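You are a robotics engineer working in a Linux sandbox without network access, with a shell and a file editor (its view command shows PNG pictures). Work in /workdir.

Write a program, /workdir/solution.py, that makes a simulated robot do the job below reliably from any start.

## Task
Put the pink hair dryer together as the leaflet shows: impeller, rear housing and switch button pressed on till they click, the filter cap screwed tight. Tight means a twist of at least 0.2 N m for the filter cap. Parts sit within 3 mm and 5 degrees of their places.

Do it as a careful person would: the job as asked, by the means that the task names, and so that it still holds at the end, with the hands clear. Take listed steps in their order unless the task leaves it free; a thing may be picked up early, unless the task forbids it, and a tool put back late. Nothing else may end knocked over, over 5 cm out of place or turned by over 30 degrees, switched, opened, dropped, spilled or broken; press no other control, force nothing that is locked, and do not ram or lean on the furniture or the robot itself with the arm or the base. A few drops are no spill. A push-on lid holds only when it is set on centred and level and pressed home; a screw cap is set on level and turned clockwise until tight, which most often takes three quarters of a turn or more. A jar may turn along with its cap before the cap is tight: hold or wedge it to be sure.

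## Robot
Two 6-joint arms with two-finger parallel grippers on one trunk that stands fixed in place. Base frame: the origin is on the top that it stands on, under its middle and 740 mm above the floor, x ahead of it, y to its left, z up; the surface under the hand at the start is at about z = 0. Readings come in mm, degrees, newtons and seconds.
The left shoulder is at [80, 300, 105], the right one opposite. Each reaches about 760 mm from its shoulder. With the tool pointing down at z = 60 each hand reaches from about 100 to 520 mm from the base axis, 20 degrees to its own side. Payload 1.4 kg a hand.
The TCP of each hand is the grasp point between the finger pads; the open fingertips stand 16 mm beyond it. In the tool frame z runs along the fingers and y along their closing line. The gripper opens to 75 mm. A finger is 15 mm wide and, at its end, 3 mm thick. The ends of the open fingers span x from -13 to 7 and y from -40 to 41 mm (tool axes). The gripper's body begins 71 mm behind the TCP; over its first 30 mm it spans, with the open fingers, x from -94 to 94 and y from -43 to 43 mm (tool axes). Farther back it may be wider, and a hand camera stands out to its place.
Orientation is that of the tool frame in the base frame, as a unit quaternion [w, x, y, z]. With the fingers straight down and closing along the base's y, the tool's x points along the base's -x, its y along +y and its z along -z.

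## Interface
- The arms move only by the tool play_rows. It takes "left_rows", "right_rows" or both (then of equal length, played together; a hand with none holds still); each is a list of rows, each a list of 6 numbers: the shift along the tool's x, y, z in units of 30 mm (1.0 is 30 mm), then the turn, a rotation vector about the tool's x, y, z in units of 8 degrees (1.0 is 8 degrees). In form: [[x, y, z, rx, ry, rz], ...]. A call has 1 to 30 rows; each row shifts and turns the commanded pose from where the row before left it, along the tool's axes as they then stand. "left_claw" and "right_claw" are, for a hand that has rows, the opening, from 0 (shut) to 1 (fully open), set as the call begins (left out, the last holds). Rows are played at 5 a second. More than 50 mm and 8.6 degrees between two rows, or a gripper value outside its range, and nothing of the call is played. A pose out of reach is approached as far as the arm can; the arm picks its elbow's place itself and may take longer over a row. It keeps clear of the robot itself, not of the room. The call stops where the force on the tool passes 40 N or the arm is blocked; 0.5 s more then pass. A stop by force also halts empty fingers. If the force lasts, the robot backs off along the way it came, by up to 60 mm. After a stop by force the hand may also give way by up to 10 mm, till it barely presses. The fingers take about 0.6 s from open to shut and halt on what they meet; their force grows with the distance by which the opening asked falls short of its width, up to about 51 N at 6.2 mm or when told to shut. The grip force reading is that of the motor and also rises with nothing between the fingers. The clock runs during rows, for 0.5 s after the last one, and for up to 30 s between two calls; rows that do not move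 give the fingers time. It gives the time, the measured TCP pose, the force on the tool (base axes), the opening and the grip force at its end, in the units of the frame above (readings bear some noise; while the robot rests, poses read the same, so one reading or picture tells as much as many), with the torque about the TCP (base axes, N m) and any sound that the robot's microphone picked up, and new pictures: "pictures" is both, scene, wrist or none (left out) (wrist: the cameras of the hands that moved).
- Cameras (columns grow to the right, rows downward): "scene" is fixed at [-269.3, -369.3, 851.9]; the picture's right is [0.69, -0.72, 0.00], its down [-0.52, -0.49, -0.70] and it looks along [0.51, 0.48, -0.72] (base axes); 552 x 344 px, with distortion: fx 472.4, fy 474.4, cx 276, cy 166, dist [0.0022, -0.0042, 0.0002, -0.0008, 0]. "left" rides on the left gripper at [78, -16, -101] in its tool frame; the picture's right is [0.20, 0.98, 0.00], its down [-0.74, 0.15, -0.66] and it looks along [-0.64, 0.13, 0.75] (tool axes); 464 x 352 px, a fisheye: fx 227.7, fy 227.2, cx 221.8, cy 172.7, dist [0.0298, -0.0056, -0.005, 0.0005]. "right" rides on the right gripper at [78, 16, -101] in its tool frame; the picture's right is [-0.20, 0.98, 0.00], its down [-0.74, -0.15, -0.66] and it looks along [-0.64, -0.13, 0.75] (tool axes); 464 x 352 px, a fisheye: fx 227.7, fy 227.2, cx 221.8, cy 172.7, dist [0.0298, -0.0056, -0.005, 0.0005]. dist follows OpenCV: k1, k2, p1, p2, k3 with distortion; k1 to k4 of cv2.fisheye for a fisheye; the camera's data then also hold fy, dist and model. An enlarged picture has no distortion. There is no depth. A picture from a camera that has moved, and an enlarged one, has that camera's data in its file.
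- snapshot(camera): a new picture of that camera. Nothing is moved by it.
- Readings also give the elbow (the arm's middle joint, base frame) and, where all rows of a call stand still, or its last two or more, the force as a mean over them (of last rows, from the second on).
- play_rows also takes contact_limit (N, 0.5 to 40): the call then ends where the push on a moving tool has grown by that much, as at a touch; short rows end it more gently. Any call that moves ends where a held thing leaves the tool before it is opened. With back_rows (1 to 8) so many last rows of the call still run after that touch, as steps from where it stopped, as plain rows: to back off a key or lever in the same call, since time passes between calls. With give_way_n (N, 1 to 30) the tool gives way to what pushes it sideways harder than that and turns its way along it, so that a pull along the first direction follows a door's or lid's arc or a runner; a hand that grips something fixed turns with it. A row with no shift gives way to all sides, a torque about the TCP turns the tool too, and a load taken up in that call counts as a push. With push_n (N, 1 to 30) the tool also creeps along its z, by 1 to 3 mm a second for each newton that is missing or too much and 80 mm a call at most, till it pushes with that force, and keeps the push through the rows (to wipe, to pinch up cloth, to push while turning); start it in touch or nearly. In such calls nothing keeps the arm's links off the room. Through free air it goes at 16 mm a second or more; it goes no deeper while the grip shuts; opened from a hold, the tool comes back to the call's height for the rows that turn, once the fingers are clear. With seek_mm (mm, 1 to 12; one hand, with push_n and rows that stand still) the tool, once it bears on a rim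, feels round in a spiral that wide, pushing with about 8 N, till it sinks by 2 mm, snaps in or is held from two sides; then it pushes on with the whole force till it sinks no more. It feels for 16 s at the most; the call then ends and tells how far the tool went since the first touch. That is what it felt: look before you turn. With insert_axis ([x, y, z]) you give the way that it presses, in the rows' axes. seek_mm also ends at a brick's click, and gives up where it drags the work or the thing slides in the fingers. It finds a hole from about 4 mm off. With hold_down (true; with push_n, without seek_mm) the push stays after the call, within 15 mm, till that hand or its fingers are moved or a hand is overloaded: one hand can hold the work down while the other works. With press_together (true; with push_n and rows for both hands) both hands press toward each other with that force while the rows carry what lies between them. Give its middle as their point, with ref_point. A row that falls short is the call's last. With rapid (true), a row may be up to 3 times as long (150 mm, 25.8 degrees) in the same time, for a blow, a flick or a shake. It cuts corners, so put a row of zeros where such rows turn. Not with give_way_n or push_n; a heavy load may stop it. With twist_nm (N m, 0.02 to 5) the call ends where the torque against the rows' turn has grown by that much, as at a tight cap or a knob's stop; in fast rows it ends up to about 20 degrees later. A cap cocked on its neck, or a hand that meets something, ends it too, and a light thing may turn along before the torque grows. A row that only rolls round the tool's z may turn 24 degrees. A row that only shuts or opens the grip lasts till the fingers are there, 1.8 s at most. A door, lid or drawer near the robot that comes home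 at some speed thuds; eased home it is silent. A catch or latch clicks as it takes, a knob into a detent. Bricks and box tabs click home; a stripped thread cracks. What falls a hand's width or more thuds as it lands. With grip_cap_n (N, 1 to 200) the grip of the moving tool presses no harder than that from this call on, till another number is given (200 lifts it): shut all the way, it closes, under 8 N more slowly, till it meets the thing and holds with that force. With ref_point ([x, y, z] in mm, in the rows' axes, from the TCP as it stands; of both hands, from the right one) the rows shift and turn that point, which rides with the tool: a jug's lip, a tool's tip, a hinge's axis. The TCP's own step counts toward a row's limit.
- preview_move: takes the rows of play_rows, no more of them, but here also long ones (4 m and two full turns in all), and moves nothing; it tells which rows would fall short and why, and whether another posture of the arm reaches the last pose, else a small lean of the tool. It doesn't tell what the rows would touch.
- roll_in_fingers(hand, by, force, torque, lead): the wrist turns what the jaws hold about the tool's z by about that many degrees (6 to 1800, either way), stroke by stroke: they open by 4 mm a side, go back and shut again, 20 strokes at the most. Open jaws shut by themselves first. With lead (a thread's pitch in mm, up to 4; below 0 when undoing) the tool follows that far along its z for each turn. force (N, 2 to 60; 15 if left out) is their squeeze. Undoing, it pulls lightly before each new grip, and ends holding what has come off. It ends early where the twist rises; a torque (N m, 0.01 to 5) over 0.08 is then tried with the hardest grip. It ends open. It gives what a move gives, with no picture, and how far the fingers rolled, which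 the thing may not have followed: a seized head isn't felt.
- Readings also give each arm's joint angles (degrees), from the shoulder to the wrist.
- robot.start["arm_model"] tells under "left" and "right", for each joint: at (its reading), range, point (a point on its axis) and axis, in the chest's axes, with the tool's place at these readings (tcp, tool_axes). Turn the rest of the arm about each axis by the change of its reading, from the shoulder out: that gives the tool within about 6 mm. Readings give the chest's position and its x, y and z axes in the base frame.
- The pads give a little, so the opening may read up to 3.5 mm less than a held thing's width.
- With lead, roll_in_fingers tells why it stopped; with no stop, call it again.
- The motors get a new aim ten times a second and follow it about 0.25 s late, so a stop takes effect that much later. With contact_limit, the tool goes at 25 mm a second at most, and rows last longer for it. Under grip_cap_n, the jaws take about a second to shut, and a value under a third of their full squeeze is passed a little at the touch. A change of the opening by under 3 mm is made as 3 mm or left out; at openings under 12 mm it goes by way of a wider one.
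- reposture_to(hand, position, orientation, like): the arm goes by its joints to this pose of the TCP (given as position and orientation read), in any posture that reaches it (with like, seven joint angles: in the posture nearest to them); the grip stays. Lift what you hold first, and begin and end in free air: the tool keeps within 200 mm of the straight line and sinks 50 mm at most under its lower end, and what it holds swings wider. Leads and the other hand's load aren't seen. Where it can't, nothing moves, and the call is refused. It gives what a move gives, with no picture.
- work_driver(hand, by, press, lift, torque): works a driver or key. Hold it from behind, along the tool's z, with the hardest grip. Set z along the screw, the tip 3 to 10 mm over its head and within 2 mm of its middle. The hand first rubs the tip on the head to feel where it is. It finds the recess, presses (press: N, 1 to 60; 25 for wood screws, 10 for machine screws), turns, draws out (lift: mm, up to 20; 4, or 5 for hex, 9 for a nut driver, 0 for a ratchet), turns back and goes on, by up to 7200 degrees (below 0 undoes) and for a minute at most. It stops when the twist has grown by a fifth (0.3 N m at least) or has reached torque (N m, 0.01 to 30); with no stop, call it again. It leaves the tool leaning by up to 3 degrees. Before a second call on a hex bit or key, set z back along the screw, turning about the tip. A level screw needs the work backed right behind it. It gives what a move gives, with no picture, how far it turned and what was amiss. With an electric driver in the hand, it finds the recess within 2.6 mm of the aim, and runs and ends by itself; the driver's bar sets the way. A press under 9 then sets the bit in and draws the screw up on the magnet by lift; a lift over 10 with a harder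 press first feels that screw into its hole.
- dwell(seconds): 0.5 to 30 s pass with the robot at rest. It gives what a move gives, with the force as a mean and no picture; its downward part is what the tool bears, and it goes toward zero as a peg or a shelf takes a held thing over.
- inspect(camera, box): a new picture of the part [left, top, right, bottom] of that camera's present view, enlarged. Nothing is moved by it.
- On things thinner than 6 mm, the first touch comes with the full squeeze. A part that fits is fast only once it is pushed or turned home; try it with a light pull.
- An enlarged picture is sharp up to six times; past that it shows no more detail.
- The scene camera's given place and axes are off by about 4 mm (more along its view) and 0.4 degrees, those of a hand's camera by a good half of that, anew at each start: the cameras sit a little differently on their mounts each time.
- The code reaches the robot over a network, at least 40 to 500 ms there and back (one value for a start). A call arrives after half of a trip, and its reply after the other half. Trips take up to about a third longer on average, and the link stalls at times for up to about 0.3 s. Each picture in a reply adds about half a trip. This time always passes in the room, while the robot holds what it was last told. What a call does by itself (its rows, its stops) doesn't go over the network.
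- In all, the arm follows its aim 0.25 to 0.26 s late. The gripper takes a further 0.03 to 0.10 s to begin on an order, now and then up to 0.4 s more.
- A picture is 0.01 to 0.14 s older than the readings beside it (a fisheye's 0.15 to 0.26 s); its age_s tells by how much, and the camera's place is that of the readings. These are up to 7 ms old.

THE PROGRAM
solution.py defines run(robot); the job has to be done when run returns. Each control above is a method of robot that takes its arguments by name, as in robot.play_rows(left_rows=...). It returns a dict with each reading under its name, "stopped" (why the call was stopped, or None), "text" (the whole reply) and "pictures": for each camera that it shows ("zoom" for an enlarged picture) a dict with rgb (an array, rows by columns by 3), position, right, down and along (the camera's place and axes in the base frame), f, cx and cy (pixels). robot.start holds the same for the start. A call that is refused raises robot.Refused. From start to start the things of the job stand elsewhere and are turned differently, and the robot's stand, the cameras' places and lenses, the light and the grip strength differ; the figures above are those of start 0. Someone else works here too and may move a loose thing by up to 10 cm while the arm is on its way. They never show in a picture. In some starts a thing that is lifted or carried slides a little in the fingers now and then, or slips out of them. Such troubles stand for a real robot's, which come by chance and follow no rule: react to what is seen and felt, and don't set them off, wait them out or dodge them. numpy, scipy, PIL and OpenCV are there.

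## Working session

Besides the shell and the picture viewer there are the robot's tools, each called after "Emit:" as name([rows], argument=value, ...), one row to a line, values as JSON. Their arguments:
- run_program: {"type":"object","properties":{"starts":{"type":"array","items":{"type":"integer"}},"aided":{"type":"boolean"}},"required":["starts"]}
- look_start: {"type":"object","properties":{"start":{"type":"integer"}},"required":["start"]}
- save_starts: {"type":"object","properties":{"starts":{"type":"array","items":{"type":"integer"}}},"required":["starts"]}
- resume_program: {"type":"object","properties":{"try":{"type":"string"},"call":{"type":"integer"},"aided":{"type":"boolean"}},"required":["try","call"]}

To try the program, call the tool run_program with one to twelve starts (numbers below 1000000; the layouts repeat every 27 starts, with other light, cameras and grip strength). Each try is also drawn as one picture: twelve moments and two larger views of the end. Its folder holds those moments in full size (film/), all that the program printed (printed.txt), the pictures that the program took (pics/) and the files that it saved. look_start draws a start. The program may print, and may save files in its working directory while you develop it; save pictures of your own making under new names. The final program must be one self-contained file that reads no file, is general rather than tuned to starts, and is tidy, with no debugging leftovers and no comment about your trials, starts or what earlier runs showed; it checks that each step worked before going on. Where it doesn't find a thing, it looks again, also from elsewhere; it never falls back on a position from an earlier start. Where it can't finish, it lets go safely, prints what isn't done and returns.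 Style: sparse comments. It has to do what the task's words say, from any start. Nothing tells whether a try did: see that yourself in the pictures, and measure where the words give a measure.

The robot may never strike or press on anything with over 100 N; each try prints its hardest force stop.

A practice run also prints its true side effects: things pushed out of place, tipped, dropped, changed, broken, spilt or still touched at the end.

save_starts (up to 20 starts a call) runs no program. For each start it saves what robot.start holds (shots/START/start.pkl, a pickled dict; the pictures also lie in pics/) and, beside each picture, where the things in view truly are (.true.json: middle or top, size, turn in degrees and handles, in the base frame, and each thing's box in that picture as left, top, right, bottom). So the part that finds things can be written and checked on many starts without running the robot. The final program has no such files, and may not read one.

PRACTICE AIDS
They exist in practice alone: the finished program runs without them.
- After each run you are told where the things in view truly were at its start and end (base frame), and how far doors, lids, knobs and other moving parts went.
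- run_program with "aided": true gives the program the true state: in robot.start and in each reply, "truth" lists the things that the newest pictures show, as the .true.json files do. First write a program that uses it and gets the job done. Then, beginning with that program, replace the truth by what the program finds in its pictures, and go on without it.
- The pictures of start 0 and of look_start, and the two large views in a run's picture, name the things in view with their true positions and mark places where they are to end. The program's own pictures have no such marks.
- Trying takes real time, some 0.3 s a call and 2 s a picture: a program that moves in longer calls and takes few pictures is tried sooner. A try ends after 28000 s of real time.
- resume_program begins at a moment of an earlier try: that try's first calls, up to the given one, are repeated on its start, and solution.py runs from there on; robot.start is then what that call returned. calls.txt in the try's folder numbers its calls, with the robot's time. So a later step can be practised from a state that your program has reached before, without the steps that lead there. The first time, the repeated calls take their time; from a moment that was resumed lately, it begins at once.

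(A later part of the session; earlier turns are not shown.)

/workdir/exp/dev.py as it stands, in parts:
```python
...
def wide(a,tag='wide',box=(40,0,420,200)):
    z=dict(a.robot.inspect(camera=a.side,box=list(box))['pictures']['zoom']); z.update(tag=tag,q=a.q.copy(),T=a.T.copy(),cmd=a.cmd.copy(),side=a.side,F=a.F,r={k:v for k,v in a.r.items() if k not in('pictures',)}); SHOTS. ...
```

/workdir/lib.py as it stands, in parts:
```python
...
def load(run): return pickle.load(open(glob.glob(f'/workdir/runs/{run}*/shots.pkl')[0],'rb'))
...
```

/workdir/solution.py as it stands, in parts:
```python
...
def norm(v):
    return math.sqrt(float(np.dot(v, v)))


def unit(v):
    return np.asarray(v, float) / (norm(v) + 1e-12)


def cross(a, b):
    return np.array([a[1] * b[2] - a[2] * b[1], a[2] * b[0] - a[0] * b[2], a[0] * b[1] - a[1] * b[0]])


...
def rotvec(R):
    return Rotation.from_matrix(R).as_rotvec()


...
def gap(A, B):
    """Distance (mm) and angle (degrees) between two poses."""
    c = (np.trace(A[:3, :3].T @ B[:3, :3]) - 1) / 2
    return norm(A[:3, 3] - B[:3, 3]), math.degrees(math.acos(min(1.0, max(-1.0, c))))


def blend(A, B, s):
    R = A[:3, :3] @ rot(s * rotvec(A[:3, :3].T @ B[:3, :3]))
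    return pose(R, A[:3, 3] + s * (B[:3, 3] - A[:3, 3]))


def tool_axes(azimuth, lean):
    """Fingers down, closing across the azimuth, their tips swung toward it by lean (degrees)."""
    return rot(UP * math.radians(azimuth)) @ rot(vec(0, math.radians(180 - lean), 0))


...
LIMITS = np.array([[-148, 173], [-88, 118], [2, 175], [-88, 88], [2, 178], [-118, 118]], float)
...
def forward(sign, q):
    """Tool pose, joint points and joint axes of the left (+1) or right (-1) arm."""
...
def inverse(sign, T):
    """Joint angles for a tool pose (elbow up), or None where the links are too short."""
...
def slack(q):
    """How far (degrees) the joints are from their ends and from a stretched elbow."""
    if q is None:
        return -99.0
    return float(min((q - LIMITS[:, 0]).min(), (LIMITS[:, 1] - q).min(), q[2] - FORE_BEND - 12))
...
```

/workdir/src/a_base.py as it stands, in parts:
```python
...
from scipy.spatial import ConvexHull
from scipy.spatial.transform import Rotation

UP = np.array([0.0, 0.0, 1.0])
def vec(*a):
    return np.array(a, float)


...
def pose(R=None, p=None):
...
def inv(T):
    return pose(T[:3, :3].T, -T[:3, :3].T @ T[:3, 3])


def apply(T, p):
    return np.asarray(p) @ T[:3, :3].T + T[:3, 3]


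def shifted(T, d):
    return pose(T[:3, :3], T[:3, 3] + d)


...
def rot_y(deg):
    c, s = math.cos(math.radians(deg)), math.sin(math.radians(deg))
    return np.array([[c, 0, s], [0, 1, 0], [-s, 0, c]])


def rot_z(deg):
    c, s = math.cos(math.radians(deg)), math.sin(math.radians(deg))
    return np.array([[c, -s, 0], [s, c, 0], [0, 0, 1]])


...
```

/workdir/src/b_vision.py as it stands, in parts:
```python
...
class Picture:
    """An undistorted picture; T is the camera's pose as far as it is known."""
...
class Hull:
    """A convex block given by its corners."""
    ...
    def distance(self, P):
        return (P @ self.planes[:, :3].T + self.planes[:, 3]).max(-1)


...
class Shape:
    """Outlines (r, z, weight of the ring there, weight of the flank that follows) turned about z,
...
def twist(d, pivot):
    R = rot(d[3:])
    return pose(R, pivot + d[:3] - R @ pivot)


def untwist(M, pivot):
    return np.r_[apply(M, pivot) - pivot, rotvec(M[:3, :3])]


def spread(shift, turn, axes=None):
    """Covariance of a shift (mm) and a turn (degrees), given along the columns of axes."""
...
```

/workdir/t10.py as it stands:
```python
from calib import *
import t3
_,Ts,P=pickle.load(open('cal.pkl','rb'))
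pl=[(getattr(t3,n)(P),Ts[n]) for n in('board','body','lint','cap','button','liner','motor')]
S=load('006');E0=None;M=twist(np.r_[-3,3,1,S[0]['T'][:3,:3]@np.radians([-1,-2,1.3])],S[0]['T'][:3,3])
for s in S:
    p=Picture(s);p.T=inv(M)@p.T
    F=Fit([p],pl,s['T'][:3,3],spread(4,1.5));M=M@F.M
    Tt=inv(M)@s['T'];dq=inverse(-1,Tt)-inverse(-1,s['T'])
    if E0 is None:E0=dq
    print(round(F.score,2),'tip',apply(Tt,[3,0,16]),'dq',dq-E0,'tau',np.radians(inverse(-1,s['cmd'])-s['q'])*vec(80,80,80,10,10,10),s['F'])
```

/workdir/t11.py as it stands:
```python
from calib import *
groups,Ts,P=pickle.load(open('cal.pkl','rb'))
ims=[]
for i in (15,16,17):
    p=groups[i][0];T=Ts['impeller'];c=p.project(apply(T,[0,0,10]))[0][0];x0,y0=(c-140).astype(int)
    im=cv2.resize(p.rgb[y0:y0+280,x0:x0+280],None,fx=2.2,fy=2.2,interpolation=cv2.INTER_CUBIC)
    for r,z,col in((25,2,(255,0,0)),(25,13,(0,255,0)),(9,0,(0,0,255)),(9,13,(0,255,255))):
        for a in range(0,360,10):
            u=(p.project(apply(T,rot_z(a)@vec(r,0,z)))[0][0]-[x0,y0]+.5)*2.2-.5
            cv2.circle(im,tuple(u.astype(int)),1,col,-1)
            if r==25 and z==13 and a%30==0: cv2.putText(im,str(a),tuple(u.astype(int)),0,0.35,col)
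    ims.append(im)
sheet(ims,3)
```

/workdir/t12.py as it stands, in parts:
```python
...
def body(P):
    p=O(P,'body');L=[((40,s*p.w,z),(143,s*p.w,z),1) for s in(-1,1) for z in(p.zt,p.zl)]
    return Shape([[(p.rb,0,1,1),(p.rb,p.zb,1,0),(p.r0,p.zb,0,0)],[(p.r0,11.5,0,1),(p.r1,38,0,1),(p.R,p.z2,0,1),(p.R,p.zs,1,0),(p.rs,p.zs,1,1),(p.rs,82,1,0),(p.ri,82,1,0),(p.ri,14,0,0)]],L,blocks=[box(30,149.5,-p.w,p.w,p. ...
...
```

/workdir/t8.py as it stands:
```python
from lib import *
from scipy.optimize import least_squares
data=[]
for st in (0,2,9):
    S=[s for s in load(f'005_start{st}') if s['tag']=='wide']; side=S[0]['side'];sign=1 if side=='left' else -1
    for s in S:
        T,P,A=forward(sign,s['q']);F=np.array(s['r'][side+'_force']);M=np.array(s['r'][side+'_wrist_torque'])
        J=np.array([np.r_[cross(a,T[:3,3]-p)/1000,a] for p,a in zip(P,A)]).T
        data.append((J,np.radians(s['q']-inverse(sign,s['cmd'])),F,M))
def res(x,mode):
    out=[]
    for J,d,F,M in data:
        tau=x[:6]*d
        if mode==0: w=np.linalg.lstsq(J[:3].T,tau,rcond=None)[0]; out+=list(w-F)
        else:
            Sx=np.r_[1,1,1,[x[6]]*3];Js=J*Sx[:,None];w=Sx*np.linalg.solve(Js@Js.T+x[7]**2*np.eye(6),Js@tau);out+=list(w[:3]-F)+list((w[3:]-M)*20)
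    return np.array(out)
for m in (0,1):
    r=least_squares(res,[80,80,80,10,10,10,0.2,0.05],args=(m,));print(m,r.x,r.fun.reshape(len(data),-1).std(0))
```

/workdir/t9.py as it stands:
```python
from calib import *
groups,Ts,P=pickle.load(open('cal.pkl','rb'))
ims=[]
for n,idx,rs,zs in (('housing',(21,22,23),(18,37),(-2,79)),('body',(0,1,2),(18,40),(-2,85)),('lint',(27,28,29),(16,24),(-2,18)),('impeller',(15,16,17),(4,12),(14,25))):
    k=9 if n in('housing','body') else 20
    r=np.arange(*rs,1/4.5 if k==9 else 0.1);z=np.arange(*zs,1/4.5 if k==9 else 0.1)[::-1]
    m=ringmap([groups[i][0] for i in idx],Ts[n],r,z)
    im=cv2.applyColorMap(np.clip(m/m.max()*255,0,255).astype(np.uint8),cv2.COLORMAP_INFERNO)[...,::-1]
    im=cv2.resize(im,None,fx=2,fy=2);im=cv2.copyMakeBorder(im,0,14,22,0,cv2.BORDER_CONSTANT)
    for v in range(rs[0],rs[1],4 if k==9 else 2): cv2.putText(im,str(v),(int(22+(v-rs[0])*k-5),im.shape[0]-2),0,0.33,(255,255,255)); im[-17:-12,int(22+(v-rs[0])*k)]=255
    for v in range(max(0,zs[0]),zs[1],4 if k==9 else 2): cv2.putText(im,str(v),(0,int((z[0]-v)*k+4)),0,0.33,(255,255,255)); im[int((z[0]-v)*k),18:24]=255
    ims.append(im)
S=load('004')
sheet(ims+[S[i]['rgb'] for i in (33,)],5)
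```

```bash
cd /workdir && mkdir -p old && mv t1.py t2.py t4.py t7.py t8.py t9.py t10.py t11.py kin0.py old/ && cat > src/c_models.py <<'E'


# ---------------------------------------------------------------- the things of the job

BOARD_TOP, BOARD_HALF = 14.0, vec(275, 165)
BODY_ON_BOARD = pose(None, vec(-40, -15, BOARD_TOP))
LEAFLET_ON_BOARD = pose(None, vec(-6, 265, 0))
STEM_ON_BODY = pose(None, vec(85.5, 0, 0))


def board_shape():
    c = [BOARD_HALF * s for s in ((-1, -1), (1, -1), (1, 1), (-1, 1))]
    return Shape(lines=[((*c[i], BOARD_TOP), (*c[i - 1], BOARD_TOP), 1) for i in range(4)],
                 blocks=[box(-275, 275, -165, 165, 0, BOARD_TOP)])


def body_shape():
    cradle = [(37.8, 0, 0.5, 1), (37.8, 11.5, 1, 0), (27.4, 11.5, 0, 0)]
    barrel = [(27.4, 11.5, 0, 0.5), (32.2, 38, 0, 0.5), (34.5, 50.4, 0, 1), (34.5, 73, 1, 0), (30, 73, 0.5, 1),
              (30, 82, 1, 0), (25.85, 82, 1, 0), (25.85, 14, 0, 0)]
    handle = [((40, y, z), (143, y, z), 0.4) for y in (-14.5, 14.5) for z in (36.5, 58.3)]
    return Shape([cradle, barrel], handle, [box(30, 149.5, -14.4, 14.4, 36.6, 58.2), box(104, 126, -24, 24, 0, 36)])


def heater_shape():
    lines = []
    for R in map(rot_z, (0, 90, 180, 270)):
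        for y in (-1, 1):
            lines += [(R @ vec(8, y, 43), R @ vec(22, y, 43), 0.5), (R @ vec(22, y, 0), R @ vec(22, y, 43), 0.5)]
    return Shape([[(8, 43, 0.7, 1.5), (8, 57, 1.5, 0), (0, 57, 0, 0)]], lines,
                 [box(-22, 22, -1, 1, 0, 43), box(-1, 1, -22, 22, 0, 43)])


def impeller_shape():
    outline = [(9, 71.7, 10.5), (23.3, 81.9, 10.6), (25.5, 73.4, 9.3), (25.7, 61.6, 6.5), (25.3, 51.4, 4),
               (22.3, 43.7, 2.7), (16.5, 38.3, 0.6), (9, 41.6, 2.8)]
    lines, blades = [], []
    for k in range(7):
        v = np.array([rot_z(k * 360 / 7 + a) @ vec(r, 0, z) for r, a, z in outline])
        lines += [(a, b, 0.6) for a, b in zip(v, v[1:])]
        blades.append(Hull(v.mean(0) + 0.88 * (v - v.mean(0))))
    hub = [(0, 0, 0, 0), (9, 0, 0, 0), (9, 11, 0, 1.5), (9, 20.5, 1, 0), (7.5, 22, 1, 0), (0, 22, 0, 0)]
    return Shape([hub], lines, blades)


class Part:
    """A part in its own frame: z along its axis, from its underside.
    tubes (outer r, inner r, from z, to z) fill its room; it is gripped at the height grip, where it is
    width wide. On its way home its underside passes the height mouth and ends at seat (body frame)."""

    def __init__(self, name, shape, tubes, grip, width, squeeze, mouth, seat, fold=0):
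        self.name, self.shape, self.tubes, self.fold = name, shape, tubes, fold
        self.grip, self.width, self.squeeze, self.mouth, self.seat = grip, width, squeeze, mouth, seat
        self.radius, self.height = max(t[0] for t in tubes), max(t[3] for t in tubes)
        self.T, self.state = None, "loose"

    @property
    def middle(self):
        return apply(self.T, UP * self.height / 2)


def make_parts():
    liner = Shape([[(23, 0, 0, 0), (25.5, 0, 1, 1), (25.5, 60, 1, 0), (23, 60, 1, 0), (23, 0, 0, 0)]])
    motor = Shape([[(21, 0, 0, 0), (25.5, 0, 1, 1), (25.5, 11.3, 1, 0), (21, 11.3, 1, 0), (21, 0, 0, 0)],
                   [(0, 0, 0, 0), (12, 0, 0, 1), (12, 34.4, 1, 0), (10.5, 36, 1, 0), (2, 36, 0, 1), (2, 46, 1, 0),
                    (0, 46, 0, 0)]])
    housing = Shape([[(30.3, 0, 0, 0), (34.5, 0, 1, 1), (34.5, 16.5, 0, 1), (31.7, 51.8, 1, 1), (27.7, 62, 0, 0),
                      (26, 62, 1, 1), (26, 76, 1, 0), (22, 76, 1, 0), (22, 66, 0, 0), (0, 66, 0, 0)]])
    lint = Shape([[(0, 0, 0, 0), (20.3, 0, 0, 0), (21.1, 1, 1, 1), (21.1, 15.3, 1, 0), (20.3, 16, 0, 0), (0, 16, 0, 0)]])
    cap = Shape([[(26.3, 0, 0, 0), (29.8, 0, 1, 1), (29.8, 20, 1, 0), (26.3, 20, 1, 0), (0, 20, 0, 0)]])
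    button = Shape([[(0, 0, 0, 0), (9, 0, 1, 1), (9, 14, 1, 1), (7, 16, 1, 0), (0, 16, 0, 0)]])
    return [Part("mica liner", liner, [(25.5, 23, 0, 60)], 54, 51, 25, 82, 14),
            Part("heater core", heater_shape(), [(22, 0, 0, 43), (8, 0, 43, 57)], 54, 16, 30, 82, 14, 4),
            Part("dryer motor", motor, [(25.5, 0, 0, 11.3), (12, 0, 11.3, 36), (2, 0, 36, 46)], 27, 24, 40, 82, 74),
            Part("dryer impeller", impeller_shape(), [(25.5, 0, 0, 11), (9, 0, 11, 22)], 22, 18, 50, 120, 111, 7),
            Part("rear housing", housing, [(34.5, 0, 0, 52), (31, 0, 52, 62), (26, 0, 62, 76)], 73, 52, 50, 82, 73),
            Part("lint filter", lint, [(21, 0, 0, 16)], 17, 42, 5, 149, 139),
            Part("filter cap", cap, [(30, 0, 0, 20)], 14, 60, 25, 149, 137),
            Part("switch button", button, [(9, 0, 0, 16)], 13, 18, 50, 68, 60)]


BOARD, BODY = board_shape(), body_shape()
STEM = Shape([[(3, 59.6, 1, 2), (3, 67.3, 1, 0), (2.3, 68, 1, 0), (0, 68, 0, 0)]])
LEAFLET = Shape(blocks=[Hull([(x, y, z) for x in (-222, 222) for y, z in ((-97, 0), (57, 267), (97, 0))])])
BODY_TUBES = [(38, 0, 0, 12), (34.5, 25.8, 12, 73), (30, 25.8, 73, 82)]
BODY_BLOCKS = [box(30, 150, -15, 15, 36, 60), box(103, 127, -25, 25, 0, 46)]

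FINGER = [(16, -5, 0, 3), (8, -13, 0, 4.5), (0, -21, 0, 6), (-14, -34, 0.5, 9), (-28, -47, 2, 15),
          (-45, -72, 3.5, 23), (-60, -100, 4.5, 30)]
PAD = vec(-1, 0, 10)


def finger_corners(width, side, sections):
    """FINGER's sections are (z, x of the slanted edge, inner y, outer y); the straight edge is at x = 7."""
    return [(x, side * (width / 2 + y), z) for z, x0, y0, y1 in sections for x in (x0, 7) for y in (y0, y1)]


def hand_shape(width):
    blocks = [box(-100, 6, -43, 43, -87, -63)]
    for side in (-1, 1):
        blocks += [Hull(finger_corners(width, side, FINGER[:4])), Hull(finger_corners(width, side, FINGER[3:]))]
    return Shape(blocks=blocks)


def hand_balls(width, sign):
    """Balls (x, y, z, r in the tool frame) that cover the hand."""
    balls = []
    for side in (-1, 1):
        for z, x0, y0, y1 in FINGER:
            r = 0.05 * (16 - z)
            balls += [(x, side * (width / 2 + y), z, r) for x in np.linspace(x0, 7, 3 if z > -20 else 5) for y in (y0, y1)]
    balls += [(x, y, -76, 17) for x in (-92, -60, -30, -2) for y in (-36, 0, 36)]
    balls += [(-44, 0, z, 37) for z in (-110, -145, -180)]
    balls += [(86, -18 * sign, -112, 24), (52, -12 * sign, -120, 18), (18, 0, -124, 18)]
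    return np.array(balls, float)
E
cat > src/d_world.py <<'E'


# ---------------------------------------------------------------- what is where

class Obstacles:
    """Signed distance to tubes (pose, outer r, inner r, from z, to z), convex blocks and balls."""

    def __init__(self, tubes, blocks, balls):
        self.axis = np.array([t[0][:3, 2] for t in tubes])
        self.centre = np.array([apply(t[0], UP * (t[3] + t[4]) / 2) for t in tubes])
        self.outer, self.inner, self.half = np.array([(t[1], t[2] or -99, (t[4] - t[3]) / 2) for t in tubes]).T
        self.blocks = [(block, inv(T)) for block, T in blocks]
        self.balls = balls

    def clearance(self, balls):
        P, r = balls[:, :3], balls[:, 3]
        d = P[:, None] - self.centre
        t = (d * self.axis).sum(2)
        rho = np.sqrt(np.maximum((d * d).sum(2) - t * t, 0))
        a, b = np.abs(t) - self.half, np.maximum(rho - self.outer, self.inner - rho)
        room = (np.hypot(np.maximum(a, 0), np.maximum(b, 0)) + np.minimum(np.maximum(a, b), 0)).min(1)
        room = np.minimum(room, P[:, 2])
        for block, T in self.blocks:
            room = np.minimum(room, block.distance(apply(T, P)))
        if len(self.balls):
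            room = np.minimum(room, (cdist(P, self.balls[:, :3]) - self.balls[:, 3]).min(1))
        return float((room - r).min())


def moved_balls(T, balls):
    return np.c_[apply(T, balls[:, :3]), balls[:, 3]]


def part_balls(part):
    a = np.arange(10) * math.pi / 5
    return np.array([(r * math.cos(b), r * math.sin(b), z, 0) for r, _, z0, z1 in part.tubes for z in (z0, z1) for b in a])


class World:
    POST = [(np.eye(4), 56, 0, 0, 60), (pose(rot_y(-16.7), vec(0, 0, 60)), 36, 0, 0, 560),
            (pose(None, vec(-100, 0, 600)), 200, 0, 0, 300)]

    def __init__(self):
        self.parts = make_parts()
        self.board = self.body = self.leaflet = None
        self.arms = []

    def set_board(self, T):
        self.board, self.body, self.leaflet = T, T @ BODY_ON_BOARD, T @ LEAFLET_ON_BOARD

    def part(self, name):
        return next(p for p in self.parts if p.name == name)

    def home(self, part, height=None):
        """The pose of a part at its place, or on the way there with its underside at this height."""
        T = self.body @ STEM_ON_BODY if part.name == "switch button" else self.body
        return shifted(T, UP * (part.seat if height is None else height))

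    def dryer(self):
        return [(BODY, self.body), (STEM, self.body @ STEM_ON_BODY)] + [
            (p.shape, p.T) for p in self.parts if p.state == "home"]

    def landmarks(self):
        return [(BOARD, self.board)] + self.dryer()

    def blockers(self):
        """All that may hide something in a picture."""
        if self.board is None:
            return []
        return self.landmarks() + [(LEAFLET, self.leaflet)] + [
            (p.shape, p.T) for p in self.parts if p.T is not None and p.state != "home"]

    def obstacles(self, arm=None, skip=()):
        tubes, blocks = list(self.POST), []
        if self.board is not None:
            tubes += [(self.body, *t) for t in BODY_TUBES] + [(self.body @ STEM_ON_BODY, 3, 0, 59, 68)]
            blocks = [(BOARD.blocks[0], self.board), (LEAFLET.blocks[0], self.leaflet)]
            blocks += [(b, self.body) for b in BODY_BLOCKS]
        for p in self.parts:
            if p.T is not None and p.state != "held" and p not in skip:
                tubes += [(p.T, *t) for t in p.tubes]
        others = [a.balls(a.q, coarse=True) for a in self.arms if arm is not None and a is not arm]
        return Obstacles(tubes, blocks, np.vstack(others) if others else [])

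    def level(self, p):
        """Height of the surface under a point."""
        return BOARD_TOP if (np.abs(apply(inv(self.board), p)[:2]) < BOARD_HALF).all() else 0.0
E
sed -i 's/^from scipy.spatial.transform import Rotation/from scipy.spatial.distance import cdist\nfrom scipy.spatial.transform import Rotation/' src/a_base.py
python - <<'E'
import pickle,numpy as np
for n in (0,5,12):
    st=pickle.load(open(f'/workdir/shots/{n}/start.pkl','rb'));print({k:v for k,v in st['pictures']['scene'].items() if k!='rgb'}); print(st['left_joint angles'],st['right_joint angles'])
E
python t6.py | tail -9
```

```text
{'position': array([-269.3, -369.3,  851.9]), 'right': array([ 0.6896, -0.7242,  0.    ]), 'down': array([-0.5185, -0.4937, -0.6982]), 'along': array([ 0.5057,  0.4815, -0.7159]), 'f': 472.4, 'cx': 276.0, 'cy': 166.0, 'fy': 474.4, 'dist': array([ 0.0022, -0.0042,  0.0002, -0.0008,  0.    ]), 'model': 'radial', 'age_s': 0.039}
[0.6, 25.1, 0.0, 76.6, 78.9, 89.2, 1.1] [0.6, 25.8, 0.0, 73.8, 81.7, 89.3, 0.9]
{'position': array([-332.8, -164.8,  663.9]), 'right': array([ 0.2467, -0.9691,  0.    ]), 'down': array([-0.5649, -0.1438, -0.8125]), 'along': array([ 0.7874,  0.2004, -0.5829]), 'f': 430.8, 'cx': 276.0, 'cy': 166.0, 'fy': 432.5, 'dist': array([ 0.0022, -0.0042,  0.0002, -0.0008,  0.    ]), 'model': 'radial', 'age_s': 0.08}
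[0.6, 25.2, 0.0, 75.4, 80.0, 89.3, 1.1] [11.3, 3.9, 0.0, 100.5, 76.1, 89.2, 10.5]
{'position': array([-329. , -162.3,  697.5]), 'right': array([ 0.113 , -0.9936,  0.    ]), 'down': array([-0.6159, -0.0701, -0.7847]), 'along': array([ 0.7797,  0.0887, -0.6198]), 'f': 472.4, 'cx': 276.0, 'cy': 166.0, 'fy': 474.4, 'dist': array([ 0.0022, -0.0042,  0.0002, -0.0008,  0.    ]), 'model': 'radial', 'age_s': 0.093}
[0.8, -21.2, 0.0, 111.1, 60.7, 89.4, 1.0] [0.7, 26.0, 0.0, 73.8, 81.4, 89.2, 0.9]
['off', 'mount', 'base', 'sag', 'move', 'gsign']
   0 rms [0.57 0.98 0.87] [0.33 0.16 0.1 ] chi 2.80  gsign[-0.01  0.24]
   2 rms [1.02 0.92 1.19] [0.25 0.24 0.15] chi 3.43  gsign[ 0.06 -0.18]
   9 rms [0.58 0.5  0.75] [0.15 0.14 0.11] chi 1.96  gsign[0.02 0.16]
['off', 'mount', 'base', 'sag', 'move', 'gain', 'len']
   0 rms [0.57 0.92 0.83] [0.33 0.16 0.1 ] chi 2.61  len[ 1.51 -1.87]
   2 rms [1.   0.92 1.18] [0.24 0.24 0.16] chi 3.25  len[-1.92 -2.85]
   9 rms [0.56 0.5  0.73] [0.15 0.14 0.1 ] chi 1.83  len[-0.29 -1.4 ]
[ 0.    6.43  5.46  0.85 -0.04 -0.01]
```

```bash
cd /workdir && cat > src/e_arm.py <<'E'


# ---------------------------------------------------------------- the arms

class Trouble(Exception):
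    pass


def joint_twists(points, axes, pivot):
    """Shift of the pivot and turn of the tool for one degree of each joint, as columns."""
    return np.radians(np.c_[np.cross(axes, pivot - points), axes].T)


def gravity_torques(T, points, axes):
    centres = np.array([(points[1] + points[2]) / 2, (points[2] + points[3]) / 2, points[4],
                        apply(T, vec(-44, 0, -165)), apply(T, vec(-40, 0, -85))])
    masses = np.triu(np.tile(vec(1.4, 1.0, 0.45, 0.4, 0.7), (6, 1)), -1)
    arm = masses @ centres - masses.sum(1)[:, None] * points
    return 9.81e-3 * (arm[:, 0] * axes[:, 1] - arm[:, 1] * axes[:, 0])


class Arm:
    """One arm. Its readings differ from where it truly is by joint offsets, sag, backlash, the place of
    its base and of its camera, and a rest that changes as it moves: x holds them all, P their covariance."""

    OFFSET, SAG, LASH, REST, BASE, MOUNT = (slice(6 * i, 6 * i + 6) for i in range(6))
    REST_SPREAD = vec(0.12, 0.15, 0.15, 0.25, 0.3, 0.3)
    STIFFNESS = 1 / (1 / vec(80, 80, 80, 10, 10, 10))
    WIDE = [40, 0, 420, 200]

    def __init__(self, robot, side, world):
        self.robot, self.side, self.world = robot, side, world
        self.sign = 1 if side == "left" else -1
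        self.root = vec(60, 300 * self.sign, 105)
        self.x, self.play, self.way = np.zeros(36), np.zeros(6), np.zeros(6)
        self.x[self.SAG] = 0, 0.03, 0.25, 0.25, 1.0, 0.5
        self.x[self.LASH] = -0.17, -0.02, -0.03, -0.08, -0.17, -0.22
        self.P = np.diag(np.r_[[2.5] * 6, 0.01, 0.06, 0.1, 0.3, 0.5, 0.5, [0.08] * 6, self.REST_SPREAD,
                               5, 5, 2, np.radians([0.2, 0.2, 0.7]), [2] * 3, np.radians([0.3] * 3)] ** 2)
        self.band = vec(0.4, 0.9, 1.05, 1.0, 0.7, 0.65)
        self.q = np.delete(robot.start[side + "_joint angles"], 2)
        self.take(robot.start)
        self.aim = self.q.copy()
        self.lens = robot.start["pictures"][side]
        self.mount = inv(forward(self.sign, self.q)[0]) @ Picture(self.lens).read
        self.held, self.in_hand = None, None
        world.arms.append(self)

    def take(self, reply):
        q = np.delete(reply[self.side + "_joint angles"], 2)
        T, points, axes = forward(self.sign, q)
        J = joint_twists(points, axes, T[:3, 3])[:3]
        q += J.T @ np.linalg.solve(J @ J.T + 6 * np.eye(3), reply[self.side + "_position"] - T[:3, 3])
        self.play = np.clip(self.play + (q - self.q) / 0.15, -1, 1)
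        self.q, self.reply = q, reply
        self.width = reply[self.side + "_width"]
        self.force = np.array(reply.get(self.side + "_mean force", reply[self.side + "_force"]))

    # where the arm truly is

    def bend(self, q, play):
        x = self.x
        return x[self.OFFSET] + x[self.SAG] * gravity_torques(*forward(self.sign, q)) + x[self.LASH] * play + x[self.REST]

    def tool_at(self, q, play):
        return twist(self.x[self.BASE], self.root) @ forward(self.sign, q + self.bend(q, play))[0]

    @property
    def tool(self):
        return self.tool_at(self.q, self.play)

    @property
    def eye_in_hand(self):
        return twist(self.x[self.MOUNT], self.mount[:3, 3]) @ self.mount

    @property
    def camera(self):
        return self.tool @ self.eye_in_hand

    def joints_for(self, T, play=0.0):
        """The readings at which the tool truly has this pose, or None."""
        true = inverse(self.sign, inv(twist(self.x[self.BASE], self.root)) @ T)
        return None if true is None else true - self.bend(true - self.x[self.OFFSET], play)

    def camera_twists(self, pivot):
        """How the camera moves, as a twist about the pivot, with each entry of x."""
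        T, points, axes = forward(self.sign, self.q + self.bend(self.q, self.play))
        J = joint_twists(points, axes, pivot)
        base = joint_twists(np.tile(self.root, (3, 1)), np.eye(3), pivot)
        mount = joint_twists(np.tile(apply(T, self.mount[:3, 3]), (3, 1)), T[:3, :3].T, pivot)
        return np.c_[J, J * gravity_torques(T, points, axes), J * self.play, J,
                     np.eye(6)[:, :3], np.degrees(base), np.r_[T[:3, :3], np.zeros((3, 3))], np.degrees(mount)]

    def forget(self, degrees):
        keep = np.ones(36)
        keep[self.REST] = math.exp(-0.1 - degrees / 25)
        self.x *= keep
        self.P = self.P * np.outer(keep, keep)
        self.P[self.REST, self.REST] += np.diag((1 - keep[self.REST] ** 2) * self.REST_SPREAD ** 2)

    def register(self, pics, placed):
        """Corrects x, and the pictures' poses, from things whose places are known."""
        pivot = self.tool[:3, 3]
        J = self.camera_twists(pivot)
        C = J @ self.P @ J.T + spread(0.05, 0.01)
        saved = [pic.blockers for pic in pics]
        for pic in pics:
            pic.blockers = [b for b in pic.blockers if not any(b[0] is shape for shape, _ in placed)]
        fit = Fit(pics, placed, pivot, C * 1.5 + spread(0.3, 0.05))
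        for pic, blockers in zip(pics, saved):
            pic.blockers = blockers
        d = untwist(inv(fit.M), pivot)
        if fit.score < 0.33 or fit.count < 25 or d @ np.linalg.solve(C + spread(1.0, 0.2), d) > 40:
            return None
        gain = self.P @ J.T @ np.linalg.inv(C)
        wanted = inv(fit.M) @ self.camera
        for _ in range(3):
            self.x += gain @ untwist(wanted @ inv(self.camera), pivot)
        self.P = self.P - gain @ (C - np.linalg.inv(np.linalg.inv(C) + fit.H)) @ gain.T
        self.note_held()
        for pic in pics:
            self.place_picture(pic)
        return fit

    def note_held(self):
        if self.held:
            self.held.T = self.camera @ self.in_hand

    # pictures

    def place_picture(self, pic):
        pic.T = self.camera
        pic.blockers = self.world.blockers() + [(hand_shape(self.width), self.tool)]
        return pic

    def picture(self, box):
        reply = self.robot.inspect(camera=self.side, box=[int(round(v)) for v in box])
        return self.place_picture(Picture(reply["pictures"]["zoom"]))

    def zoom(self, point, radius):
        return self.picture(box_round(self.lens, self.camera, point, radius))

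    def sight(self):
        pic = self.picture(self.WIDE)
        pic.fit = self.register([pic], self.world.landmarks())
        return pic

    # room

    def balls(self, q, width=None, coarse=False):
        T, points, _ = forward(self.sign, q + self.bend(q, 0.0))
        hand = hand_balls(self.width if width is None else width, self.sign)
        if coarse:
            hand = np.vstack([hand[-18:], [(-10, 0, -15, 50)]])
        links = [(*(a + s * (b - a)), r) for a, b, r in ((points[1], points[2], 50), (points[2], points[3], 46))
                 for s in np.linspace(0, 1, 6)[1:]] + [(*points[4], 50), (*(points[4] - 50 * T[:3, 2]), 42)]
        out = [moved_balls(T, hand), links]
        if self.held:
            out.append(moved_balls(T @ self.eye_in_hand @ self.in_hand, part_balls(self.held)))
        return moved_balls(twist(self.x[self.BASE], self.root), np.vstack(out))

    def route(self, goal, margin=22.0):
        """Joint poses to pass on the way to the goal, clear of all that is known."""
        things = self.world.obstacles(self)
        start = self.q
        ends = [things.clearance(self.balls(q)) for q in (start, goal)]

        def clear(stops):
            path = [q for a, b in zip(stops, stops[1:]) for q in joint_line(self.sign, a, b, 18, 5)]
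            tips = [forward(self.sign, q)[0][:3, 3] for q in [start] + path]
            for q, tip in zip(path, tips[1:]):
                need = min(margin, ends[0] - 2 + 0.1 * norm(tip - tips[0]), ends[1] - 2 + 0.1 * norm(tip - tips[-1]))
                if things.clearance(self.balls(q)) < need:
                    return False
            return True

        def raised(q, by):
            up = inverse(self.sign, shifted(forward(self.sign, q)[0], UP * by))
            return up if slack(up) > 3 else within_limits(q - by / 60 * vec(0, 6, 5, 0, 0, 0))

        middle = (start + goal) / 2
        tucked = [np.r_[q[0], -30, 85, 65, 90, 0] for q in (start, goal)]
        vias = [[]] + [v for by in (40, 90, 160) for v in (
            [raised(middle, by)], [raised(start, by)], [raised(goal, by)], [raised(start, by), raised(goal, by)])]
        vias += [tucked] + [[raised(start, by)] + tucked + [raised(goal, by)] for by in (40, 100)]
        for via in vias:
            if clear([start] + via + [goal]):
                return via + [goal]
        raise Trouble("no free way for the %s arm" % self.side)

    # motion

    def send(self, aims, **options):
        """Plays rows that take the commanded pose through these joint angles; tells why it stopped, if so."""
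        poses = [forward(self.sign, q)[0] for q in [self.aim] + aims]
        rows = []
        for A, B in zip(poses, poses[1:]):
            far, turn = gap(A, B)
            n = max(1, math.ceil(max(far / 45, turn / 8)))
            for i in range(n):
                D = inv(blend(A, B, i / n)) @ blend(A, B, (i + 1) / n)
                rows.append([float(v) for v in np.r_[D[:3, 3] / 30, np.degrees(rotvec(D[:3, :3])) / 8]])
        before = self.q
        size = math.ceil(len(rows) / math.ceil(len(rows) / 30))
        for i in range(0, len(rows), size):
            reply = self.robot.play_rows(**{self.side + "_rows": rows[i:i + size]}, **options)
            self.take(reply)
            if reply["stopped"]:
                break
        self.aim = self.q.copy() if reply["stopped"] else aims[-1]
        self.forget(np.abs(self.q - before).max())
        self.note_held()
        return reply["stopped"]

    def follow(self, path, rest=1, push=0.0, free=True, **options):
        """Leads the readings along a path: each joint's command runs ahead of it by its friction."""
        ref, way, lead, aims = self.q.copy(), self.way.copy(), 0.5 * self.way * self.band, []
        turned, play = np.zeros(6, bool), self.play
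        for q in path:
            go = np.abs(q - ref) > 0.05
            now = np.where(go, np.sign(q - ref), way)
            turned |= now * way < 0
            play = np.clip(play + np.where(go, q - ref, 0) / 0.15, -1, 1)
            way, ref = now, np.where(go, q, ref)
            lead = np.where(go, way * self.band, lead)
            aims.append(ref + lead + push)
        stopped = self.send(aims + aims[-1:] * rest, **options)
        driven = np.abs(lead) > 0.9 * self.band
        if not stopped:
            self.way, self.play = way, np.where(np.abs(play) > 0.99, play, self.play)
            if free:
                short = (ref - self.q) * way
                self.band = np.clip(self.band + np.where(turned & driven, np.clip(0.12 * short, -0.1, 0.1), 0), 0.2, 2.0)
                self.aim = np.where(driven, self.q + way * self.band, self.aim)
        return stopped

    def must(self, stopped):
        if stopped:
            raise Trouble("the %s arm stopped: %s" % (self.side, stopped))

    def travel(self, goal, **options):
        stops = [self.q] + self.route(goal)
        path = [q for a, b in zip(stops, stops[1:]) for q in joint_line(self.sign, a, b, 28, 6.5)]
        path = [self.q + 0.35 * (path[0] - self.q)] + path[:-1] + [goal + 0.3 * (([self.q] + path)[-2] - goal), goal]
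        self.must(self.follow(path, **options))

    def straight(self, T, step=8.0, start=None):
        """The readings along a straight line to a true pose."""
        A = self.tool if start is None else start
        far, turn = gap(A, T)
        n = max(1, math.ceil(max(far / step, turn / (0.4 * step))))
        goal = self.joints_for(T)
        if slack(goal) < 0:
            raise Trouble("out of the %s arm's reach" % self.side)
        way = np.where(np.abs(goal - self.q) > 0.3, np.sign(goal - self.q), self.play)
        path = [self.joints_for(blend(A, T, (i + 1) / n), way) for i in range(n)]
        if min(map(slack, path)) < -2:
            raise Trouble("out of the %s arm's reach" % self.side)
        return path

    def move(self, T, step=8.0, **options):
        self.must(self.follow(self.straight(T, step), **options))

    def claw(self, width, force=None, rows=4):
        options = {self.side + "_claw": float(min(1.0, width / 75))}
        if force:
            options["grip_cap_n"] = float(force)
        return self.send([self.aim] * rows, **options)


def within_limits(q, margin=4.0):
    return np.clip(q, LIMITS[:, 0] + margin + 26 * (np.arange(6) == 2), LIMITS[:, 1] - margin)


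def joint_line(sign, a, b, step, turn):
    far, angle_ = gap(forward(sign, a)[0], forward(sign, b)[0])
    n = max(1, math.ceil(max(far / step, angle_ / turn, np.abs(b - a).max() / turn)))
    return [a + (b - a) * (i + 1) / n for i in range(n)]


def lens_pixels(lens, camera, P):
    X = apply(inv(camera), P)
    r = np.hypot(X[:, 0], X[:, 1]) + 1e-9
    if lens.get("model") == "fisheye":
        t = np.arctan2(r, X[:, 2])
        scale = t * (1 + sum(k * t ** (2 * i + 2) for i, k in enumerate(lens["dist"]))) / r
    else:
        scale = 1 / np.maximum(X[:, 2], 1)
    return vec(lens["cx"], lens["cy"]) + lens["f"] * scale[:, None] * X[:, :2]


def box_round(lens, camera, point, radius):
    """The part of a camera's view that holds a ball."""
    d = unit(point - camera[:3, 3])
    u = unit(cross(d, camera[:3, 1]))
    a = np.arange(8)[:, None] * math.pi / 4
    px = lens_pixels(lens, camera, point + radius * (np.cos(a) * u + np.sin(a) * cross(d, u)))
    size = np.array(lens["rgb"].shape[1::-1])
    low = np.clip(px.min(0), 0, size - 30)
    return np.r_[low, np.clip(px.max(0), low + 30, size)]
E
cat > exp/dev2.py <<'E'
import pickle,time
np.set_printoptions(precision=2,suppress=True,linewidth=220)
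LOG=open('log.txt','w')
def log(*a): print(*a,file=LOG,flush=True)
SHOTS=[]
def keep(pic,tag,**kw):
    SHOTS.append(dict(rgb=pic.rgb,f=pic.f,cx=pic.c[0],cy=pic.c[1],position=pic.eye.copy(),right=pic.T[:3,0],down=pic.T[:3,1],along=pic.T[:3,2],tag=tag,**kw))
def save(): pickle.dump(SHOTS,open('shots.pkl','wb'))
def true_world(robot,truth):
    w=World(); t={x['name']:x for x in truth}
    b=t['dryer board']; w.set_board(pose(rot_z(b['yaw']),vec(b['centre'][0],b['centre'][1],0)))
    for p in w.parts:
        if p.name in t and t[p.name]['tilt']<3: p.T=pose(rot_z(t[p.name]['yaw']),vec(*t[p.name]['centre'])-UP*p.height/2)
    return w
def azimuth(arm,p): return math.degrees(math.atan2(p[1]-arm.root[1],p[0]-arm.root[0]))
def tool_on(p,az,lean):
    R=tool_axes(az,lean); return pose(R,p-R@PAD)
E
cat > exp/e5.py <<'E'
def run(robot):
    try: main(robot)
    finally: save()
def main(robot):
    w=true_world(robot,robot.start['truth'])
    arms=[Arm(robot,s,w) for s in('left','right')]
    arms.sort(key=lambda a:norm(a.root-w.body[:3,3])); a,o=arms
    for b in arms:
        b.follow(joint_line(b.sign,b.q,vec(b.q[0],-30,85,65,90,0),28,6.5))
    def sight(t):
        c=a.camera; pic=a.sight(); f=pic.fit
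        log(t,'fit',f and (round(f.score,2),int(f.count)),'moved',untwist(a.camera@inv(c),a.tool[:3,3])*[1,1,1,57,57,57],'band',a.band); keep(pic,t,tool=a.tool,width=a.width,mount=a.x[a.MOUNT].copy(),side=a.side)
    sight('tucked')
    top=w.body[:3,3]+UP*150
    az=azimuth(a,top)
    for d,lean,dz in((0,25,60),(-40,30,0),(40,30,0),(0,40,0),(0,25,0)):
        g=a.joints_for(tool_on(top+UP*dz,az+d,lean)); a.travel(g); log('err',a.q-g); sight(f'{d} {lean}')
    for wd in(75,40,20,75):
        a.claw(wd,rows=6); pic=a.zoom(a.tool[:3,3],wd/2+25); keep(pic,f'fingers {wd}',tool=a.tool,width=a.width,mount=a.x[a.MOUNT].copy(),side=a.side); log('width',wd,a.width)
    rng=np.random.default_rng(1)
    T0=tool_on(w.body[:3,3]+UP*125,az,25)
    a.move(T0); sight('hover')
    def measure(T):
        pic=a.zoom(w.body[:3,3]+UP*70,50); c=a.tool; f=a.register([pic],w.dryer())
        return 'read',(c[:3,3]-T[:3,3]),'seen',(a.tool[:3,3]-T[:3,3]),np.degrees(rotvec(a.tool[:3,:3]@T[:3,:3].T)),f and round(f.score,2)
    for k in range(8):
        T=shifted(T0,rng.normal(size=3)*[1,1,0.3]); a.move(T); log('small',*measure(T))
    down=np.sign(a.joints_for(shifted(T0,-5*UP))-a.joints_for(T0)); way=np.r_[1,down[1:4],1,1]
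    for back,n in((0.8,2),(1.5,3),(0.5,3)):
      for k in range(7):
        T=shifted(T0,rng.normal(size=3)*[1,1,0.3]); g=a.joints_for(T,way)
        a.follow([g-way*back]*2+[g-way*back*(1-(i+1)/n) for i in range(n)]); e=a.q-g; log('settle',back,e,*measure(T))
    log('x',a.x.reshape(6,6),'sd',np.sqrt(np.diag(a.P)).reshape(6,6),sep='\n') if 0 else log(a.x.reshape(6,6),np.sqrt(np.diag(a.P)).reshape(6,6))
E
cat > build.sh <<'E'
#!/bin/bash
# build.sh            -> the real program;  build.sh exp/eN.py [more] -> an experiment
cd /workdir
if [ $# -eq 0 ]; then cat src/*.py > solution.py; else cat src/[a-y]*.py exp/dev2.py "$@" > solution.py; fi
python -m py_compile solution.py && wc -l solution.py
E
chmod +x build.sh && ./build.sh exp/e5.py
```

```text
997 solution.py
```

Emit:
run_program(starts=[12,2], aided=true)

```text
start 12: the program ran to its end; ended at 119 s after 81 calls; force stops 0; side effects: none; picture: runs/007_start12/film.png
truly, at the start (base frame, mm): mica liner middle [356.0, 66.0, 44.0], turned -142.0 degrees; heater core middle [147.0, -27.0, 43.0], turned 57.0 degrees; dryer motor middle [170.0, 40.0, 37.0], turned 142.0 degrees; lint filter middle [590.0, -173.0, 22.0], turned -29.0 degrees; dryer impeller middle [259.0, 11.0, 25.0], turned -165.0 degrees; rear housing middle [501.0, -84.0, 52.0], turned -39.0 degrees; filter cap middle [494.0, -233.0, 24.0], turned 63.0 degrees; switch button middle [236.0, -61.0, 22.0], turned -71.0 degrees; dryer body middle [388.0, -140.0, 55.0], turned -39.0 degrees; dryer board middle [384.0, -118.0, 30.0], turned -39.0 degrees; dryer leaflet middle [551.0, 88.0, 133.0], turned -39.0 degrees
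truly, at the end (base frame, mm): mica liner middle [356.0, 66.0, 44.0], turned -142.0 degrees; heater core middle [147.0, -27.0, 43.0], turned 57.0 degrees; dryer motor middle [170.0, 40.0, 37.0], turned 142.0 degrees; lint filter middle [590.0, -173.0, 22.0], turned -29.0 degrees; dryer impeller middle [259.0, 11.0, 25.0], turned -165.0 degrees; rear housing middle [501.0, -84.0, 52.0], turned -39.0 degrees; filter cap middle [494.0, -233.0, 24.0], turned 63.0 degrees; switch button middle [236.0, -61.0, 22.0], turned -71.0 degrees; dryer body middle [388.0, -140.0, 55.0], turned -39.0 degrees; dryer board middle [384.0, -118.0, 30.0], turned -39.0 degrees; dryer leaflet middle [551.0, 88.0, 133.0], turned -39.0 degrees

start 2: the program ran to its end; ended at 93 s after 81 calls; force stops 0; side effects: none; picture: runs/007_start2/film.png
truly, at the start (base frame, mm): mica liner middle [479.0, 403.0, 44.0], turned 140.0 degrees; heater core middle [322.0, 203.0, 43.0], turned -126.0 degrees; dryer motor middle [506.0, 277.0, 37.0], turned 149.0 degrees; lint filter middle [516.0, 152.0, 22.0], turned 81.0 degrees; dryer impeller middle [262.0, 127.0, 25.0], turned 47.0 degrees; rear housing middle [337.0, -103.0, 52.0], turned -131.0 degrees; filter cap middle [203.0, -36.0, 24.0], turned 1.0 degrees; switch button middle [375.0, 285.0, 22.0], turned -117.0 degrees; dryer body middle [382.0, 127.0, 55.0], turned -132.0 degrees; dryer board middle [405.0, 130.0, 30.0], turned -132.0 degrees; dryer leaflet middle [603.0, -45.0, 133.0], turned -132.0 degrees
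truly, at the end (base frame, mm): mica liner middle [479.0, 403.0, 44.0], turned 140.0 degrees; heater core middle [322.0, 203.0, 43.0], turned -126.0 degrees; dryer motor middle [506.0, 277.0, 37.0], turned 149.0 degrees; lint filter middle [516.0, 152.0, 22.0], turned 81.0 degrees; dryer impeller middle [262.0, 127.0, 25.0], turned 47.0 degrees; rear housing middle [337.0, -103.0, 52.0], turned -131.0 degrees; filter cap middle [203.0, -36.0, 24.0], turned 1.0 degrees; switch button middle [375.0, 285.0, 22.0], turned -117.0 degrees; dryer body middle [382.0, 127.0, 55.0], turned -132.0 degrees; dryer board middle [405.0, 130.0, 30.0], turned -132.0 degrees; dryer leaflet middle [603.0, -45.0, 133.0], turned -132.0 degrees
```

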